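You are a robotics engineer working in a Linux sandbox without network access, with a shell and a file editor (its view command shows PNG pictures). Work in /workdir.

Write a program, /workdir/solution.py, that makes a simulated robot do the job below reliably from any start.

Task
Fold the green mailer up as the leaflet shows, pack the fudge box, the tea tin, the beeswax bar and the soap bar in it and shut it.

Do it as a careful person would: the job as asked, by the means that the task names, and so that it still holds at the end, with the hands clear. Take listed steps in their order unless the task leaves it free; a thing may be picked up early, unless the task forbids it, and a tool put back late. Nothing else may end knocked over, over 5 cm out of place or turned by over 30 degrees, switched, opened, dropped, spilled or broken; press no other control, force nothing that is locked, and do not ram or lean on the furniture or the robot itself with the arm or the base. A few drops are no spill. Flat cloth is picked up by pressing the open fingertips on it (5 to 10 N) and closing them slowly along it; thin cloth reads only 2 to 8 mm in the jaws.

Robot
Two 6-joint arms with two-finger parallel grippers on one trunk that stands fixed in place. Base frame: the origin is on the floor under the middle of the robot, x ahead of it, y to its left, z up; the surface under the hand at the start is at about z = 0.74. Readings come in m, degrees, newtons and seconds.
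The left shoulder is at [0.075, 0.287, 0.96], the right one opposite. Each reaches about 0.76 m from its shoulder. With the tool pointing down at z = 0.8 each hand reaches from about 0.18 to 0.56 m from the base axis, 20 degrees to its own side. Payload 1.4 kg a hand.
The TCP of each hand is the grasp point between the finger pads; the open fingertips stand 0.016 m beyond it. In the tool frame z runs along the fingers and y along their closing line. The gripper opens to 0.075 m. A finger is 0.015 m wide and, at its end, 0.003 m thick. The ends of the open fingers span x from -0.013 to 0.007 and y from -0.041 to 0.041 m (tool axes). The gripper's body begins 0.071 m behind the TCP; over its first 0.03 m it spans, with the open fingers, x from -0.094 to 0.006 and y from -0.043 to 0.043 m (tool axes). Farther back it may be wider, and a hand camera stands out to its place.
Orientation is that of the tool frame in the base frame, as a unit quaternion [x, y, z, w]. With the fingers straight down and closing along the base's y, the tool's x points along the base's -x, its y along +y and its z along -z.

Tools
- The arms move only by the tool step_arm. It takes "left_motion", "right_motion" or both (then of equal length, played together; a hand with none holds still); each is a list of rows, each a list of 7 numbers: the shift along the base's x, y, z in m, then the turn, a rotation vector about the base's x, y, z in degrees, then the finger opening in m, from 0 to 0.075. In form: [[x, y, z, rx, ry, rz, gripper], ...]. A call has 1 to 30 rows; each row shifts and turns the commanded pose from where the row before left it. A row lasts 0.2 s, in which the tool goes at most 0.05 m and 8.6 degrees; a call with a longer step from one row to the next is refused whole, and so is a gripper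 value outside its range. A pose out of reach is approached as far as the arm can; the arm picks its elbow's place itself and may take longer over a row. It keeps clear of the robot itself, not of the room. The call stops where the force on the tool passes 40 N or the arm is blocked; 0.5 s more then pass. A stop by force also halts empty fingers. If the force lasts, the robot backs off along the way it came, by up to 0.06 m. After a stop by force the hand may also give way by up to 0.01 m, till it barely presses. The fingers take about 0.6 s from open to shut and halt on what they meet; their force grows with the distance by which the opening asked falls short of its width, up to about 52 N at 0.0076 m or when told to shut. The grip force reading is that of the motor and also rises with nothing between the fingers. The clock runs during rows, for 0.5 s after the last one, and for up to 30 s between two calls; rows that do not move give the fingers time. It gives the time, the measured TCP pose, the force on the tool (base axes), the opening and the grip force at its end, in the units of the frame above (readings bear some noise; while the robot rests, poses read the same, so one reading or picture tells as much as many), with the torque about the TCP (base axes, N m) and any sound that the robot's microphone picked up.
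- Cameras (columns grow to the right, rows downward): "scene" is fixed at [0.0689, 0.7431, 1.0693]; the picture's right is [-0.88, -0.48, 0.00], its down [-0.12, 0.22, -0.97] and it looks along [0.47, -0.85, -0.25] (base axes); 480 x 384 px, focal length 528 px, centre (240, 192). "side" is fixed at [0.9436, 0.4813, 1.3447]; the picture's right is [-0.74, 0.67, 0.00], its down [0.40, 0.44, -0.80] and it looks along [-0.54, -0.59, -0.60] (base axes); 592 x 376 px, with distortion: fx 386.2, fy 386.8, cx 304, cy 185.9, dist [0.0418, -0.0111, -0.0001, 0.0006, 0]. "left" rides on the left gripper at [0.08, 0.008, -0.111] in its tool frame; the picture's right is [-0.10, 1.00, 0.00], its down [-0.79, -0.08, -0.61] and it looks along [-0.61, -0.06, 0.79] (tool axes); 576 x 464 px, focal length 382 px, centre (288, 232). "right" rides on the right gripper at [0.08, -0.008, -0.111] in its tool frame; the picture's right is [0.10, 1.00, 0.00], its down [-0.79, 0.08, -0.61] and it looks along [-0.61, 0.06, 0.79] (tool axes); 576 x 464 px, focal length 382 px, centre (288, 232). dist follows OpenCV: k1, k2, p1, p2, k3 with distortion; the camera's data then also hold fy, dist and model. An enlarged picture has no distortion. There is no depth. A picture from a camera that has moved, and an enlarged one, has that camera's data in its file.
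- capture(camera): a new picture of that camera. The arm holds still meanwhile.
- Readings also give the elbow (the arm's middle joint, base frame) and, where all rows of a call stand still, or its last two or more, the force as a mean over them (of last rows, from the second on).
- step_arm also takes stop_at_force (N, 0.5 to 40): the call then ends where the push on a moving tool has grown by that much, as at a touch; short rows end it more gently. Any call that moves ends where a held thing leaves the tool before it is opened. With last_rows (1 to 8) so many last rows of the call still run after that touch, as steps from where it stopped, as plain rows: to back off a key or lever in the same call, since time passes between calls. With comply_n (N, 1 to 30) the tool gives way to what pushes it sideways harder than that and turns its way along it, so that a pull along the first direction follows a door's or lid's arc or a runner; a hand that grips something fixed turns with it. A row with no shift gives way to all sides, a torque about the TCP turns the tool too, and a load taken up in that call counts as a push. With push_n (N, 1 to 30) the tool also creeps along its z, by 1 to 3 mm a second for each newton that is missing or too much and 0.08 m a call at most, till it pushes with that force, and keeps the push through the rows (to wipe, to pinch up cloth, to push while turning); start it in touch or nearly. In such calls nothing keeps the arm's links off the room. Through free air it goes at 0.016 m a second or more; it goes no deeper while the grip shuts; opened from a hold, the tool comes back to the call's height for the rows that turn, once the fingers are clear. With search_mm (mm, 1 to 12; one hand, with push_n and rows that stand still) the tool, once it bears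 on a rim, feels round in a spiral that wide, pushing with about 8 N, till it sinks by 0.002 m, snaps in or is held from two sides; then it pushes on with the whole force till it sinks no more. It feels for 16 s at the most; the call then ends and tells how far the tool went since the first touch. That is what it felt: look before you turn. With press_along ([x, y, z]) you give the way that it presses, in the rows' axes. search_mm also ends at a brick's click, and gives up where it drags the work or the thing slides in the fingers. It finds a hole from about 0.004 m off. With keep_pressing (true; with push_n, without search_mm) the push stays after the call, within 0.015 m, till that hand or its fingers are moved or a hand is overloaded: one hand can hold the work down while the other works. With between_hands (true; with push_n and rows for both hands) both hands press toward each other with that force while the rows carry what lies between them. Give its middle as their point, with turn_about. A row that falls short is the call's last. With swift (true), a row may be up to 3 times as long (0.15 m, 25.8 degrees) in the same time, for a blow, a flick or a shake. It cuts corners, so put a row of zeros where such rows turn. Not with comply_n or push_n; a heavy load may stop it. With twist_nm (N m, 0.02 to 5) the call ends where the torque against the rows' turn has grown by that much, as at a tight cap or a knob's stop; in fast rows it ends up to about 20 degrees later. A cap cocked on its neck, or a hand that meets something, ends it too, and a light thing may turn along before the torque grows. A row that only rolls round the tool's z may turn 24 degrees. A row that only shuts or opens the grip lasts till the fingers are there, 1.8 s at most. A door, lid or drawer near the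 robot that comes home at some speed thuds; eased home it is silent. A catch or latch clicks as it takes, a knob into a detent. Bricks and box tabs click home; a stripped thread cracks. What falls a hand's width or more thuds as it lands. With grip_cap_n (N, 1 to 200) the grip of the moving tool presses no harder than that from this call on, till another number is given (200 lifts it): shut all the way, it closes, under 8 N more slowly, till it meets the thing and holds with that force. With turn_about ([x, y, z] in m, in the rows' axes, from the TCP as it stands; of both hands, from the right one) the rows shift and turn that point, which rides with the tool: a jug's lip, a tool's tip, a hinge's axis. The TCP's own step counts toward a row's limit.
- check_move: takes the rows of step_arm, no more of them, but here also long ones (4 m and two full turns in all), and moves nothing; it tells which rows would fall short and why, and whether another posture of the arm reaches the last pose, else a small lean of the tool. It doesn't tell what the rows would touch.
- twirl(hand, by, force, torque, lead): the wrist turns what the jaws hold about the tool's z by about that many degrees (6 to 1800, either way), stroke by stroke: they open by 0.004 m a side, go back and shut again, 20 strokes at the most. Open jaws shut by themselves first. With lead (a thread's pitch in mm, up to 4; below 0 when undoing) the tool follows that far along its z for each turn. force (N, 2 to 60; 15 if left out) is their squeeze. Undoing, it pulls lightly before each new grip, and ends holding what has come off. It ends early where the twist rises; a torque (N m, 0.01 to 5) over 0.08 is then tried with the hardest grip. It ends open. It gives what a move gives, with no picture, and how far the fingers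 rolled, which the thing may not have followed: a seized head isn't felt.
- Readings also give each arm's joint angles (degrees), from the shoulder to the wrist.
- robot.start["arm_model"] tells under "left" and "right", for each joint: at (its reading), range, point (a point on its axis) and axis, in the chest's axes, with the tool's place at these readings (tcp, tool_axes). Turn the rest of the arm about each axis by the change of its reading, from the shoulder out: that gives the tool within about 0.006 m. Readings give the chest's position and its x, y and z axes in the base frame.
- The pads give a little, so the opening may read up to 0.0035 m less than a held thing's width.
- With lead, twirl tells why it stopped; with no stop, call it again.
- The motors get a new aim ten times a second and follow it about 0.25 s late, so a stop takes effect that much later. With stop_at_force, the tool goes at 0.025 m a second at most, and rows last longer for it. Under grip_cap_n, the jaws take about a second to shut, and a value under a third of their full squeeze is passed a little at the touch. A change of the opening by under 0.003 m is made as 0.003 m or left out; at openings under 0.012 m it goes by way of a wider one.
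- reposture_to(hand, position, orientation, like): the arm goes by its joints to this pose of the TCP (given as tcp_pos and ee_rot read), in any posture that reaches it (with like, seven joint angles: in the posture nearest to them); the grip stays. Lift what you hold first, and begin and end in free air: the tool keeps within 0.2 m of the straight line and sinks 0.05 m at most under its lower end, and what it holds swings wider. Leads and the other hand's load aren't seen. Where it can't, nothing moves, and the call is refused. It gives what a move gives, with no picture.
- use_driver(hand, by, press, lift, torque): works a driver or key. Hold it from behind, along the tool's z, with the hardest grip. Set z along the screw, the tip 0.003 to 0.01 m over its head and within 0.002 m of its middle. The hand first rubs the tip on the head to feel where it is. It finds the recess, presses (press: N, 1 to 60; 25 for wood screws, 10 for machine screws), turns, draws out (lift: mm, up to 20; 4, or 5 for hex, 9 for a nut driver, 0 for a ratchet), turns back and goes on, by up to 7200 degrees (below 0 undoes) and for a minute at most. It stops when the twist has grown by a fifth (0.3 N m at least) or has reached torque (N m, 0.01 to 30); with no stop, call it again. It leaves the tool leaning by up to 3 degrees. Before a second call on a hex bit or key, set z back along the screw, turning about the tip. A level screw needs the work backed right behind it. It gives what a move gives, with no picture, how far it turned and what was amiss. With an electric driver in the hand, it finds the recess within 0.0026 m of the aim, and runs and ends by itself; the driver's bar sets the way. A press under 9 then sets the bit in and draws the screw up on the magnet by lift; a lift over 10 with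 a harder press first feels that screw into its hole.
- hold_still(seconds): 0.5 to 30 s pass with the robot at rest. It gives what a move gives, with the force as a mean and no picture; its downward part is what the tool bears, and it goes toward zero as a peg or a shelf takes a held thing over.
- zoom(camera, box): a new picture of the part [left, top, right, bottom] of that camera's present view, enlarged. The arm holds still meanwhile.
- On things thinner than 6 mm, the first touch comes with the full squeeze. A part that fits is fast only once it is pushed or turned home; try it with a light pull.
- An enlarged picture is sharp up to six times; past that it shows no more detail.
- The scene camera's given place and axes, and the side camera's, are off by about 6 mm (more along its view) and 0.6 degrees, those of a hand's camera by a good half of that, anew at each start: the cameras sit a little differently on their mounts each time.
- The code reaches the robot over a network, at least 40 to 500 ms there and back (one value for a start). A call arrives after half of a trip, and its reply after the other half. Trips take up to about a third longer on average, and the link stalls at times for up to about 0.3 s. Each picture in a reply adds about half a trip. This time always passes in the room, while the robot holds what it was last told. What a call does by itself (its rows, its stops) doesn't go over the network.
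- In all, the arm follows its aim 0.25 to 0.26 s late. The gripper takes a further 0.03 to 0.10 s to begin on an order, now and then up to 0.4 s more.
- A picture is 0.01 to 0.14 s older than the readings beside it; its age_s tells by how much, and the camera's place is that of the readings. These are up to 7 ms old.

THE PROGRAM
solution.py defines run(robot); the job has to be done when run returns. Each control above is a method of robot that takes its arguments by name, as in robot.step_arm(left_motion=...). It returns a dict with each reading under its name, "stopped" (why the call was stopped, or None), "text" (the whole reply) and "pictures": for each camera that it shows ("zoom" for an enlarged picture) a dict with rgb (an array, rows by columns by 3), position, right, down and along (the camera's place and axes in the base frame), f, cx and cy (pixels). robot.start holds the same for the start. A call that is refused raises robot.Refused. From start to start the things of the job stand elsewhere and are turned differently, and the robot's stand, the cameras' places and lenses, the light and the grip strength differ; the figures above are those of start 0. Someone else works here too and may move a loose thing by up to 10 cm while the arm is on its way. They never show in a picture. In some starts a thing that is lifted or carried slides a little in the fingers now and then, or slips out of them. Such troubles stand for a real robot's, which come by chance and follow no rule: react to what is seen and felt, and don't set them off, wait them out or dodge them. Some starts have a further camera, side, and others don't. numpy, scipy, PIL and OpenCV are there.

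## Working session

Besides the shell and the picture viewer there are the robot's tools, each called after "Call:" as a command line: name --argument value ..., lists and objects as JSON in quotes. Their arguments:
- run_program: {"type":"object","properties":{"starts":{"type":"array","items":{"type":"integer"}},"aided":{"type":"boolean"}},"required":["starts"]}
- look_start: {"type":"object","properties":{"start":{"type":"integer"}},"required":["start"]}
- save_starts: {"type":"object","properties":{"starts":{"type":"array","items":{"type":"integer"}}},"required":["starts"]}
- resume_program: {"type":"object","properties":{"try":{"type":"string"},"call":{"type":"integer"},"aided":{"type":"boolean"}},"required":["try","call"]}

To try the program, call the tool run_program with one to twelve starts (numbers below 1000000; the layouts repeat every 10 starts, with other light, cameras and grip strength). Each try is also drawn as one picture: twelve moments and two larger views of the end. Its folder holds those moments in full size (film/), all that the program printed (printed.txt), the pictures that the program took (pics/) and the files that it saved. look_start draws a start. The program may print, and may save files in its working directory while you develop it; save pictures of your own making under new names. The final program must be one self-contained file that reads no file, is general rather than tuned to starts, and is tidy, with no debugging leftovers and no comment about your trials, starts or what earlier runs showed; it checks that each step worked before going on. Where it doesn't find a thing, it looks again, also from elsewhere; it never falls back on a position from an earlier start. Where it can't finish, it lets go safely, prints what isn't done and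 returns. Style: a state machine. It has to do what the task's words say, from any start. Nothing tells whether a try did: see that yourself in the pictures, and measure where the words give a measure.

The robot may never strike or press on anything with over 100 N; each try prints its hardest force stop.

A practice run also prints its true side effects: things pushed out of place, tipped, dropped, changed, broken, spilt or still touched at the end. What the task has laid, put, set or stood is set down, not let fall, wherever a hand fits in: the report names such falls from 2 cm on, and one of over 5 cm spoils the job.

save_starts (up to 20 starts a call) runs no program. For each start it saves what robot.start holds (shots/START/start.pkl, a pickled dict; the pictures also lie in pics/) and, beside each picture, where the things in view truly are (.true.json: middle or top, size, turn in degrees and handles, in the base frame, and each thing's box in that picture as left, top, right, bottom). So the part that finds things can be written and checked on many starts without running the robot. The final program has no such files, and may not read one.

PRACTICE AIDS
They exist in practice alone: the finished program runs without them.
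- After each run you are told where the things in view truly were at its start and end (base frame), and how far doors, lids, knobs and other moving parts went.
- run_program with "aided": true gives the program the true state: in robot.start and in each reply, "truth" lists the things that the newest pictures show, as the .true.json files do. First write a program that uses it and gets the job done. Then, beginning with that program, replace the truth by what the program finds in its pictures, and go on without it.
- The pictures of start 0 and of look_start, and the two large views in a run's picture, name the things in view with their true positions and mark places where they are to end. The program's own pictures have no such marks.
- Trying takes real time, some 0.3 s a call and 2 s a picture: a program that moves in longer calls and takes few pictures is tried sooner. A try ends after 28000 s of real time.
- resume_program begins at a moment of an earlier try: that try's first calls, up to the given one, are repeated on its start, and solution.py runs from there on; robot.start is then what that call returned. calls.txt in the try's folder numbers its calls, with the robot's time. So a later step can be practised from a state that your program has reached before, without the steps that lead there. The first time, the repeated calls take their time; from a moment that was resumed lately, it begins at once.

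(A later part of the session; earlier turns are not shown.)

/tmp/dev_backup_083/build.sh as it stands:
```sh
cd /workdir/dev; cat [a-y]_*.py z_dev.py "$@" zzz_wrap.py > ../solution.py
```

```bash
cd /workdir/dev; wc -l *.py; ./lg 093_start31 400 | tail -20
```

```text
   101 a_math.py
   193 b_arm.py
   163 c_mailer.py
   220 d_vision.py
   209 e_rig.py
   118 f_calib.py
    96 g_place.py
   423 h_fold.py
    95 i_goods.py
   132 j_lid.py
   197 k_pack.py
   237 l_job.py
     3 lib.py
   126 z_dev.py
    84 zz_check.py
    32 zz_dry.py
    12 zz_off.py
     4 zzz_wrap.py
  2445 totalbash: ./lg: No such file or directory
```

View /workdir/runs/093_start31/film.png

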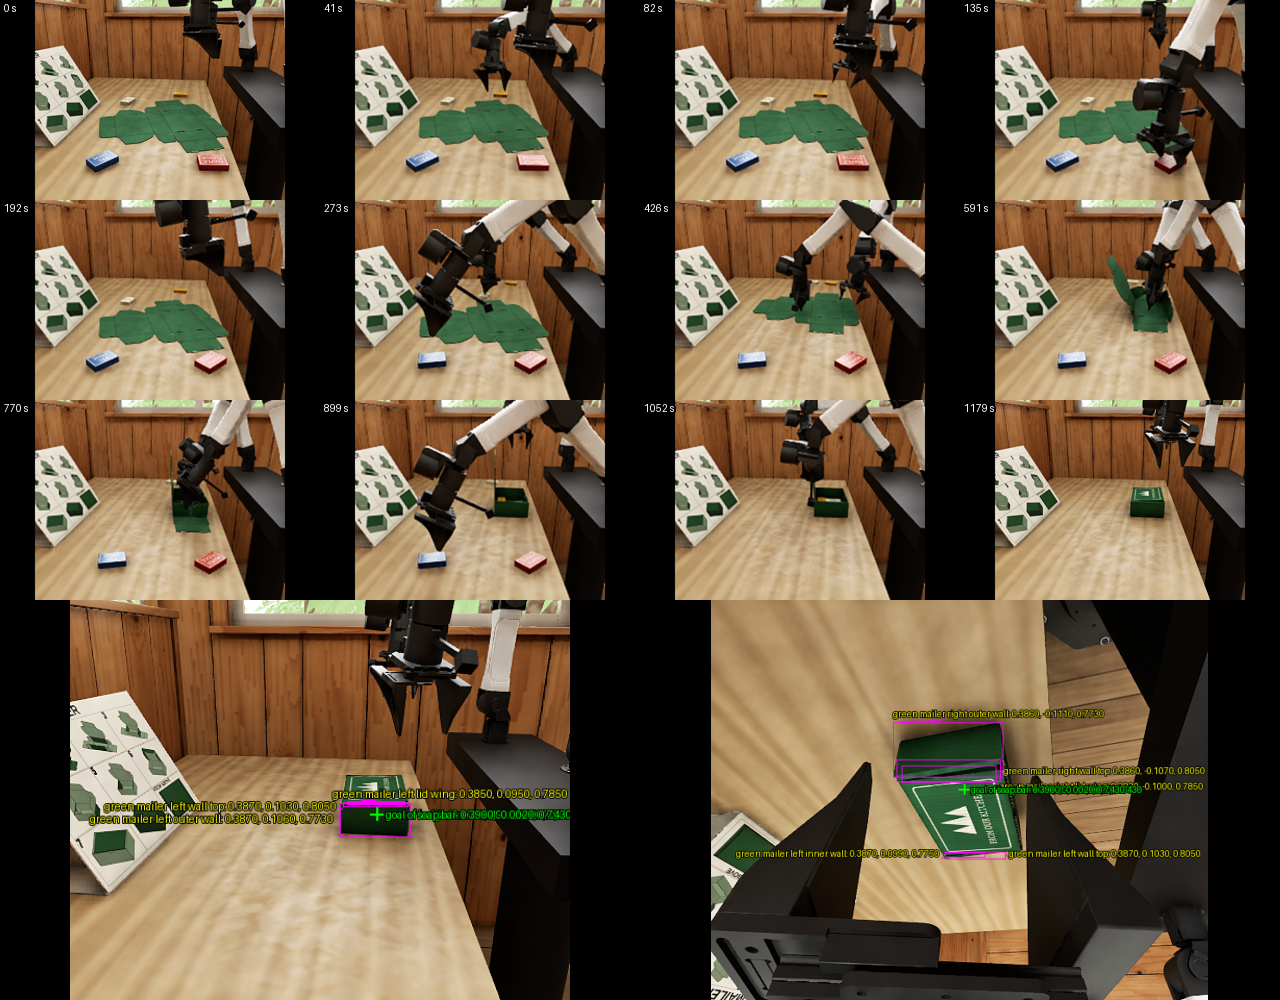

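```bash
cd /workdir; ls; cat lb lg lv lw; cd dev; cat build.sh; cat a_math.py b_arm.py c_mailer.py
```

```text
__pycache__
dev
dry
ed.py
lb
lg
lg2
log
lv
lw
mont.py
pics
runs
shots
solution.py
start0
#!/bin/sh
# very brief log: states, troubles, jumps
for d in $(ls -d /workdir/runs/$1*); do echo "# $(basename $d)"; grep -v '^  \[[0-9]*\] \.\|stops so far\|^ see\|^ loc\|^ put\|^ tour\|blank [0-9]\|click, click' $d/log.txt | sed 's/  */ /g; s/^== //; s/ @/@/' | cut -c1-${2:-130} | awk '{ if ($0 ~ /^[a-z_]*@[0-9]*$/) { split($0,a,"@"); if (a[1]==last) printf ",%s", a[2]; else printf " %s", $0; last=a[1]; nl=1 } else { if (nl) print ""; print; nl=0; last="" } } END {print ""}'; done
#!/bin/sh
# brief log of a run: lg [pattern] [width]
for d in $(ls -d /workdir/runs/${1:-$(ls /workdir/runs | tail -1 | cut -c1-3)}*); do echo "# $(basename $d)"; grep -v '^  \[[0-9]*\] \.\|stops so far' $d/log.txt | sed 's/  */ /g' | cut -c1-${2:-200}; done
#!/bin/sh
# full log between two calls: lv pattern from to [width]
d=$(ls -d /workdir/runs/$1* | tail -1); awk -v a=$2 -v b=$3 '{ if (match($0,/[\[@][0-9]+[\] ]/) && RSTART<22 && $0 !~ /^ (loc|put|scan|see)/) n=substr($0,RSTART+1,RLENGTH-2)+0; if (n>=a && n<=b) print }' $d/log.txt | sed 's/  */ /g; s/\[ /[/g' | cut -c1-${4:-220}
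#!/bin/sh
# verbose log without the side walls' angles
/workdir/lv $1 $2 $3 400 | sed -E 's/ (LfE|LbE|RfE|RbE|Louter|Router|Ltop|Rtop|Linner|Rinner|front|back)=[0-9()-]*//g' | cut -c1-${4:-190}
# usage: build.sh "STOP=('x',); RESUME=('083_start0',12)" [extra file]
cd /workdir/dev; { cat [a-y]_*.py z_dev.py $2; echo "$1"; } > ../solution.py; python3 -m py_compile ../solution.py
import re
from collections import Counter
from contextlib import suppress
from functools import cached_property

import cv2
import numpy as np
from scipy.optimize import least_squares
from scipy.spatial import cKDTree
from scipy.spatial.transform import Rotation

# ---------------------------------------------------------------- geometry

X, Y, Z = np.eye(3)
MM = 0.001
CUBE = np.array([(x, y, z) for x in (-1, 1) for y in (-1, 1) for z in (-1, 1)])


def vec(*values):
    return np.array(values, float)


def unit(v):
    return v / np.linalg.norm(v)


def rot(v):
    """Rotation matrix of a rotation vector in radians."""
    return cv2.Rodrigues(np.asarray(v, float))[0]


def turn(axis, degrees):
    return rot(np.asarray(axis, float) * np.radians(degrees))


def rotvec(matrix):
    return Rotation.from_matrix(matrix).as_rotvec()


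def orthonormal(matrix):
    u, _, vt = np.linalg.svd(matrix)
    return u @ vt


def wrap(degrees):
    return (degrees + 180) % 360 - 180


def polar(degrees):
    return vec(np.cos(np.radians(degrees)), np.sin(np.radians(degrees)), 0)


def azimuth(v):
    return np.degrees(np.arctan2(v[1], v[0]))


def aim(heading, lean=0.0, bank=0.0):
    """Tool axes with the fingers' sloping edge toward `heading`.

    The fingers point down, then forward by `lean` and to the left by `bank` (degrees).
    """
    return turn(Z, heading) @ turn(X, bank) @ turn(Y, -lean) @ np.diag([-1.0, 1.0, -1.0])


class Frame:
    """A rigid placement: an origin and axes (the columns of a matrix)."""

    def __init__(self, origin=(0, 0, 0), axes=np.eye(3)):
        self.origin, self.axes = np.array(origin, float), axes

    def __matmul__(self, other):
        if isinstance(other, Frame):
            return Frame(self @ other.origin, self.axes @ other.axes)
        return np.asarray(other) @ self.axes.T + self.origin

    def inverse(self):
        return Frame(-self.origin @ self.axes, self.axes.T)

    def shifted(self, by):
        return Frame(self.origin + by, self.axes)

    def nudged(self, step):
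        """Shifted by step[:3] and turned about its origin by the rotation vector step[3:]."""
        return Frame(self.origin + step[:3], rot(step[3:]) @ self.axes)

    def minus(self, other):
        """The step that nudges `other` into this frame."""
        return np.r_[self.origin - other.origin, rotvec(self.axes @ other.axes.T)]

    def blend(self, other, share):
        return self.nudged(share * other.minus(self))

    @property
    def yaw(self):
        return azimuth(self.axes[:, 0])


def swing(point, axis, degrees):
    """The motion that turns about a line."""
    axes = turn(axis, degrees)
    return Frame(point - axes @ point, axes)


# ---------------------------------------------------------------- the arms

SIDE = {"left": 1, "right": -1}
JOINTS = [0, 1, 3, 4, 5, 6]
TIP = Frame((0, 0, 0.016))
WRIST = vec(-0.044, 0, -0.182)
OPEN, SHUT = 0.075, 0.0
TRUNK = vec(0.162, 0.85)                          # the x and z of the trunk's upper front edge
STIFFNESS = vec(80, 80, 80, 10, 10, 10)           # N m per radian, joint by joint
DRAG = np.radians([0.2, 0.8, 0.55, 0.33, 0.38, 0.48])  # how far a joint trails its command
FLEX = np.radians([0.06, 0.05, 0.1, 0.66, 0.6, 0.6])    # radians per N m, unseen by the readings
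LINK_MASS = (1.2, 0.9, 0.6, 0.8)

# The arm's error terms and their spreads: joint zeros, sag, backlash, base and camera mount.
ZERO, SAG, LASH, BASE, MOUNT = (slice(6 * k, 6 * k + 6) for k in range(5))
ERROR_SPREAD = np.r_[np.radians([0.7, 0.7, 0.7, 3, 3, 3]), np.radians([0.01, 0.06, 0.1, 0.4, 0.3, 0.01]),
                     np.radians([0.1] * 6), [0.015] * 3, np.radians([0.8] * 3),
                     [0.003] * 3, np.radians([0.4] * 3)]


def finger_hulls(gap):
    """Convex pieces of the fingers and their rail, in the fingertip frame."""
    sections = [(0.0, -0.006, 0.003), (-0.018, -0.022, 0.007), (-0.046, -0.05, 0.014),
                (-0.066, -0.094, 0.023), (-0.088, -0.094, 0.023)]
    hulls = [[(x, side * (gap / 2 + y), z) for z, back, thick in pair for x in (0.006, back) for y in (0, thick)]
             for side in (1, -1) for pair in zip(sections, sections[1:])]
    hulls.append([(x, y, z) for x in (0.008, -0.096) for y in (-0.05, 0.05) for z in (-0.074, -0.106)])
    return np.array(hulls)


class Arm:
    """One arm: its kinematics as read, and the errors that lie between reading and truth."""

    def __init__(self, name, start):
        model, chest = start["arm_model"][name], vec(*start["chest position"])
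        self.name, self.side = name, SIDE[name]
        self.at = np.radians(model["at"])[JOINTS]
        self.range = np.radians(model["range"])[JOINTS]
        self.points = np.array(model["point"])[JOINTS] + chest
        self.axes = np.array([unit(a) for a in np.array(model["axis"])[JOINTS]])
        self.rest = Frame(model["tcp"] + chest, orthonormal(np.array(model["tool_axes"]).T)) @ TIP
        self.error = np.zeros(30)
        self.read(start)
        self.mount = self.reading.inverse() @ camera_frame(start["pictures"][name])
        self.lose_track()
        self.sense, self.trim, self.drag = np.zeros(6), np.zeros(6), DRAG.copy()
        self.doubt = np.tile(np.diag(np.radians([0.4, 0.2]) ** 2), (6, 1, 1))
        self.grip = self.gap

    def lose_track(self):
        """Take the readings for the command, which is not known exactly."""
        self.sent, self.command, self.wanted = self.reading, self.q.copy(), self.q.copy()
        self.load = np.zeros(6)

    def read(self, reply):
        name = self.name
        self.reading = Frame(reply[name + "_tcp_pos"], Rotation.from_quat(reply[name + "_ee_rot"]).as_matrix()) @ TIP
        self.q = self.solve(self.reading, np.radians(reply[name + "_joint angles"])[JOINTS])[0]
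        self.gap = reply[name + "_finger_gap"]

    def chain(self, q):
        """The fingertip frame, and each joint's point and axis, at joint angles q."""
        axes, shift = np.eye(3), np.zeros(3)
        points, lines = np.empty((6, 3)), np.empty((6, 3))
        for j, (line, point, angle) in enumerate(zip(self.axes, self.points, q - self.at)):
            points[j], lines[j] = axes @ point + shift, axes @ line
            axes = axes @ rot(line * angle)
            shift = points[j] - axes @ point
        return Frame(shift, axes) @ self.rest, points, lines

    def jacobian(self, q):
        tip, points, lines = self.chain(q)
        return tip, np.vstack([np.cross(lines, tip.origin - points).T, lines.T])

    def solve(self, goal, q, offset=0.0):
        """Joint angles for a fingertip frame, and by how much they miss it (m); at a joint's end the turn gives way."""
        weight, (low, high) = vec(1, 1, 1, 0.05, 0.05, 0.05), self.range.T + offset + [[0.01], [-0.01]]
        for _ in range(40):
            tip, jacobian = self.jacobian(q)
            miss, jacobian = goal.minus(tip) * weight, jacobian * weight[:, None]
            slope = miss @ jacobian
            jacobian = jacobian * ~((q <= low) & (slope < 0) | (q >= high) & (slope > 0))
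            step = np.linalg.solve(jacobian.T @ jacobian + 1e-6 * np.eye(6), miss @ jacobian)
            if np.abs(step).max() < 2e-5:
                break
            q = np.clip(q + step * min(1, 0.4 / np.abs(step).max()), low, high)
        return q, np.linalg.norm(miss)

    def gravity(self, q):
        tip, points, lines = self.chain(q)
        centres = [points[1:3].mean(0), points[2:4].mean(0), points[4], tip @ vec(-0.044, 0, -0.116)]
        weights = 9.8 * np.array(LINK_MASS)[:, None] * (np.arange(6) <= np.array([[1], [2], [3], [5]]))
        arms = np.array(centres)[:, None] - points
        return (weights * (arms[..., 0] * lines[:, 1] - arms[..., 1] * lines[:, 0])).sum(0)

    def footing(self, error):
        axes = rot(error[BASE][3:])
        return Frame(self.points[0] - axes @ self.points[0] + error[BASE][:3], axes)

    def true_tip(self, q, lag, error, torque=None):
        torque = self.gravity(q) if torque is None else torque
        bent = q + error[ZERO] + error[SAG] * torque + error[LASH] * np.tanh(lag / 0.002)
        return self.footing(error) @ self.chain(bent)[0]

    def true_mount(self, error):
        return self.mount.nudged(error[MOUNT])

    @property
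    def tip(self):
        """Where the fingertips truly are."""
        return self.true_tip(self.q - self.flex(self.q, self.load), self.command - self.q, self.error)

    @property
    def goal(self):
        """Where the fingertips are meant to be."""
        return self.true_tip(self.wanted - self.flex(self.wanted, self.load), np.zeros(6), self.error)

    @property
    def miss(self):
        """How far the fingertips are from their goal (m); a degree counts as a good millimetre and a half."""
        step = self.tip.minus(self.goal)
        return max(np.linalg.norm(step[:3]), np.linalg.norm(step[3:]) / 11)

    @property
    def push(self):
        """The force that the fingertips exert, judged by how far the joints stay behind."""
        levers = self.jacobian(self.q)[1][:3].T / STIFFNESS[:, None]
        return self.load[:3] + np.linalg.lstsq(levers, self.wanted - self.q, rcond=None)[0]

    def hulls(self):
        """Convex pieces that hold the whole arm."""
        tip, (_, shoulder, elbow, knuckle, motor, _) = self.tip, self.chain(self.q)[1]
        wrist, palm, eye = tip @ np.array([WRIST, (-0.044, 0, -0.125), self.mount.origin])
        limbs = [(shoulder, elbow, 0.06), (elbow, knuckle, 0.06), (knuckle, wrist, 0.04), (wrist, palm, 0.032),
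                 (wrist, wrist + 0.07 * unit(motor - wrist), 0.034), (palm, eye, 0.007), (eye, eye, 0.025)]
        return [*(tip @ finger_hulls(self.gap)), *(np.r_[a + r * CUBE, b + r * CUBE] for a, b, r in limbs)]

    def flex(self, q, load):
        """How far the links bend back behind the joints' readings under a load."""
        return FLEX * (load @ self.jacobian(q)[1]) if load.any() else 0

    def angles_for(self, goal, near=None, load=np.zeros(6)):
        """The joint readings that put the fingertips truly at `goal`, and the miss (m)."""
        near = self.wanted if near is None else near
        offset = self.error[ZERO] + self.error[SAG] * self.gravity(near)
        q, miss = self.solve(self.footing(self.error).inverse() @ goal, near + offset, offset)
        return q - self.error[ZERO] - self.error[SAG] * self.gravity(q - offset) + self.flex(q, load), miss

    def sweep(self, end, count):
        """Joint angles on the way to `end`, lifted where the fingertips would sag."""
        way = np.linspace(self.wanted, end, count + 1)
        tips = [self.chain(q)[0] for q in way]
        heights = np.linspace(tips[0].origin[2], tips[-1].origin[2], count + 1)
        return [self.solve(tip.shifted((height - tip.origin[2]) * Z), q)[0] if height > tip.origin[2] + 0.001 else q
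                for q, tip, height in zip(way, tips, heights)][1:]

    def learn(self):
        """In free air: revise each joint's offset and drag from where it has come to rest."""
        short = self.wanted - self.q
        for j, sense in enumerate(self.sense):
            doubt, cause = self.doubt[j] + np.diag(np.radians([0.1, 0.05]) ** 2), vec(1, sense)
            gain = doubt @ cause / (cause @ doubt @ cause + np.radians(0.12) ** 2)
            self.doubt[j] = doubt - np.outer(gain, cause @ doubt)
            self.trim[j], self.drag[j] = (self.trim[j], self.drag[j]) + gain * np.clip(short[j], -0.015, 0.015)
        self.drag = np.clip(self.drag, 0.3 * DRAG, 2 * DRAG)
        self.sense = np.where(np.abs(short) > 0.001, np.sign(short), self.sense)

    def outreach(self, frame):
        """The frame, tilted away from the shoulder as far as the arm needs to reach it in comfort."""
        axis = np.cross(unit((frame.origin - self.points[0]) * vec(1, 1, 0)), Z)
        tilted = [Frame(frame.origin, turn(axis, tilt) @ frame.axes) for tilt in range(0, 52, 3)]
        return max(tilted, key=lambda option: min(self.slack(option), 8))

    def posture(self, goal):
        """As angles_for, whatever the arm's present posture."""
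        bearing = -self.side * azimuth(goal @ WRIST - self.points[0])
        seeds = [np.radians([bearing, 40, 80, 50, yaw, roll]) for yaw in (45, 90, 135) for roll in (-80, 0, 80)]
        return self.angles_for(goal, max(seeds, key=lambda q: np.trace(self.chain(q)[0].axes.T @ goal.axes)))

    def slack(self, goal):
        """The least distance of a joint from its end at `goal` (degrees); negative if out of reach."""
        q, miss = self.posture(goal)
        if miss > 0.0002:
            return -1000 * miss
        return np.degrees(min(np.abs(q[:, None] - self.range).min(), q[2] - np.radians(50)))

    def comfort(self, goal):
        """The slack at `goal`, or less if the hand comes near the trunk."""
        parts = goal @ np.array([self.mount.origin, WRIST, (-0.08, 0.04, -0.09), (-0.08, -0.04, -0.09)])
        room = np.hypot(*np.maximum(parts[:, ::2] - TRUNK, 0).T).min() - 0.04
        return min(self.slack(goal), room / 0.003)


# ---------------------------------------------------------------- the mailer
# Its frame: the origin under the middle of the floor, x to its right side, y toward the lid.

TABLE = 0.74
CARD = 2.9 * MM
FRONT_Y, BACK_Y, SIDE_X, EAR_X, WALL = -0.0665, 0.0665, 0.1083, 0.105, 0.0632
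LID_Y, TUCK_Y, WING_X, INNER = 0.1297, 0.259, 0.0972, 0.0607
CREASE_STIFFNESS = {"front": 1.0, "back": 1.0, "lid": 0.6, "tuck": 0.65, "ear": 0.27, "side": 0.65, "wing": 0.25}


def springback(angle):
    """Where a crease comes to rest after it was bent to `angle`."""
    return max(0.565 * (angle - 8), 0)


def resistance(kind, angle, most=0):
    """The moment that holds a crease at `angle` when it has been bent to `most` before."""
    return CREASE_STIFFNESS[kind] * np.radians(max(angle - springback(max(angle, most)), 0))


def mirrored(half):
    return half + [(-x, y) for x, y in half[::-1] if x]


def panel_table():
    """Each panel's name, parent, a point of its crease, the way it extends, and its outline (mm)."""
    panels = [
        ("floor", None, (0, 0), (0, 1), mirrored([(108.3, -66.5), (108.3, 66.5)])),
        ("front", "floor", (0, -66.5), (0, -1), mirrored(
            [(0, -118.5), (4, -119.3), (7.8, -121.7), (10.2, -125.3), (11, -129.5), (105.3, -129.5), (105.3, -66.5)])),
        ("back", "floor", (0, 66.5), (0, 1), mirrored([(105.3, 66.5), (105.3, 129.7)])),
        ("lid", "back", (0, 129.7), (0, 1), mirrored([(97.2, 129.7), (97.2, 259.3)])),
        ("tuck", "lid", (0, 259.3), (0, 1), mirrored(
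            [(92, 259.3), (92, 296), (90.5, 303.5), (86, 310), (79.5, 314.3), (72, 315.8)]))]
    ear = [(105.3, 69.5), (163.5, 69.5), (166.5, 72.5), (166.5, 112), (143, 124.5), (105.3, 126.8)]
    wing = [(97.2, 131.4), (104, 132.5), (112, 136.5), (120, 142.3), (128, 150.5), (135, 159.5),
            (150.3, 187), (150.3, 234), (97.2, 252.8)]
    for hand, s in SIDE.items():
        for name, parent, crease, outline in (
                ("front ear", "front", (105.3, -66.5), [(x, -y) for x, y in ear]),
                ("back ear", "back", (105.3, 66.5), ear),
                ("outer", "floor", (108.3, 0), [(108.3, -68), (171.4, -68), (171.4, 68), (108.3, 68)]),
                ("top", hand + " outer", (171.4, 0), [(171.4, -64.5), (177.8, -64.2), (177.8, 64.2), (171.4, 64.5)]),
                ("inner", hand + " top", (177.8, 0), [(177.8, -64.2), (238.5, -61), (238.5, 61), (177.8, 64.2)]),
                ("wing", "lid", (97.2, 129.7), wing)):
            panels.append((f"{hand} {name}", parent, (-s * crease[0], crease[1]), (-s, 0), [(-s * x, y) for x, y in outline]))
    return panels


class Pattern:
    """The die-cut shape: which panel lies where, and points along all edges."""
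    CELL, CORNER, SPACING = 0.25 * MM, vec(-0.26, -0.15), 2 * MM

    def __init__(self):
        table = panel_table()
        self.names = [row[0] for row in table]
        self.parent = [self.names.index(row[1]) if row[1] else -1 for row in table]
        self.crease = np.array([(x * MM, y * MM, CARD / 2) for _, _, (x, y), _, _ in table])
        self.axis = np.array([np.cross(vec(*row[3], 0), Z) for row in table])
        self.outlines = [np.array(row[4]) * MM for row in table]
        self.moves_with = np.eye(len(table), dtype=bool)
        for k, parent in enumerate(self.parent[1:], 1):
            self.moves_with[k] |= self.moves_with[parent]
        slots = [np.array([(99.3, 20.8), (104, 20.8), (104, 48.3), (99.3, 48.3)]) * [a * MM, b * MM]
                 for a in (1, -1) for b in (1, -1)]
        loops = [(k, loop, k) for k, loop in enumerate(self.outlines)] + [(0, loop, -1) for loop in slots]
        self.map = np.zeros((1920, 2080), np.uint8)
        for _, loop, fill in loops:
            corners = np.int32(np.round(((loop - self.CORNER) / self.CELL - 0.5) * 16))
            cv2.fillPoly(self.map, [corners], fill + 1, shift=4)
        rows = []
        for k, loop, fill in loops:
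            following = np.roll(loop, -1, 0)
            winding = np.sign(np.sum(loop[:, 0] * following[:, 1] - loop[:, 1] * following[:, 0]))
            for a, b in zip(loop, following):
                count = int(np.ceil(np.linalg.norm(b - a) / self.SPACING))
                out = unit(vec(b[1] - a[1], a[0] - b[0])) * (winding if fill >= 0 else -winding)
                rows += [(*(a + (b - a) * (i + 0.5) / count), *out, k) for i in range(count)]
        rows = np.array(rows)
        self.edge, self.outward, self.owner = rows[:, :2], rows[:, 2:4], rows[:, 4].astype(int)
        self.neighbour = self.panel_at(self.edge + 0.6 * MM * self.outward)
        self.tree = cKDTree(self.edge[::4])

    def distance(self, xy):
        """How far points lie beside the flat blank."""
        return np.where(self.panel_at(xy) < 0, self.tree.query(xy, distance_upper_bound=0.2)[0], 0)

    def panel_at(self, xy):
        """The panel's index at points of the flat blank, -1 beside it."""
        cell = np.clip((xy - self.CORNER) / self.CELL, 0, vec(2079, 1919)).astype(int)
        return self.map[cell[..., 1], cell[..., 0]].astype(int) - 1


PATTERN = Pattern()


class Mailer:
    """The mailer's place and the angles of its creases (degrees; 90 is folded)."""

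    def __init__(self, frame, angles=None):
        self.frame = frame
        self.angles = dict.fromkeys(PATTERN.names, 0.0) | (angles or {})

    def bent(self, angles):
        return Mailer(self.frame, self.angles | angles)

    def rocked(self, degrees):
        """With the floor tilted up about the back crease by that much."""
        hinge, axes = self.frame @ vec(0, BACK_Y, 0), turn(Z, self.frame.yaw)
        level = Frame(vec(*hinge[:2], TABLE) - axes @ vec(0, BACK_Y, 0), axes)
        return Mailer(level @ swing(vec(0, BACK_Y, CARD / 2), X, -degrees), self.angles)

    @property
    def tilt(self):
        return np.degrees(np.arcsin(self.frame.axes[2, 1]))

    def panels(self):
        """For each panel, the motion that takes its flat place to its place in the room."""
        frames = [self.frame]
        for k, name in enumerate(PATTERN.names[1:], 1):
            frames.append(frames[PATTERN.parent[k]] @ swing(PATTERN.crease[k], PATTERN.axis[k], self.angles[name]))
        return frames

    def panel(self, name):
        return self.panels()[PATTERN.names.index(name)]

    def flap(self, name, angle=None):
        """A flap's frame, at its own angle or another: x along its crease, y out across it, z off its inner face.

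        Flaps that mirror each other get frames that do, so some of these are left-handed.
        """
        k = PATTERN.names.index(name)
        out = np.cross(Z, PATTERN.axis[k])
        along = X if out[1] else -Y if "front" in name else Y
        lying = Frame(PATTERN.crease[k], np.c_[along, out, Z])
        return self.bent({} if angle is None else {name: angle}).panel(name) @ lying

    def corners(self):
        return np.concatenate([frame @ np.c_[outline, np.zeros(len(outline))]
                               for frame, outline in zip(self.panels(), PATTERN.outlines)])

    def visible_edges(self, eye):
        """Edge points of the faces seen from `eye`: places, outward directions, tangents and panels."""
        frames = self.panels()
        origins, axes = np.array([f.origin for f in frames]), np.array([f.axes for f in frames])
        eyes = np.einsum("kji,kj->ki", axes, eye - origins)
        facing = eyes[:, 2] > CARD / 2
        keep = (PATTERN.neighbour < 0) | (facing[PATTERN.neighbour] != facing[PATTERN.owner])
        owner, outward = PATTERN.owner[keep], PATTERN.outward[keep]
        local = np.c_[PATTERN.edge[keep], CARD * facing[owner]]
        points = np.einsum("nij,nj->ni", axes[owner], local) + origins[owner]
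        sight = points - eye
        seen = np.abs((sight * axes[owner, :, 2]).sum(1)) > 0.1 * np.linalg.norm(sight, axis=1)
        for k in range(len(frames)):
            rays = sight @ axes[k]
            share = (CARD / 2 - eyes[k, 2]) / np.where(np.abs(rays[:, 2]) < 1e-9, 1e-9, rays[:, 2])
            hit = PATTERN.panel_at(eyes[k, :2] + share[:, None] * rays[:, :2]) == k
            seen &= ~(hit & (share > 0) & (share < 0.998) & (owner != k))
        plane = axes[owner[seen], :, :2]
        return (points[seen], np.einsum("nij,nj->ni", plane, outward[seen]),
                np.einsum("nij,nj->ni", plane, outward[seen][:, ::-1] * [-1, 1]), owner[seen])
```

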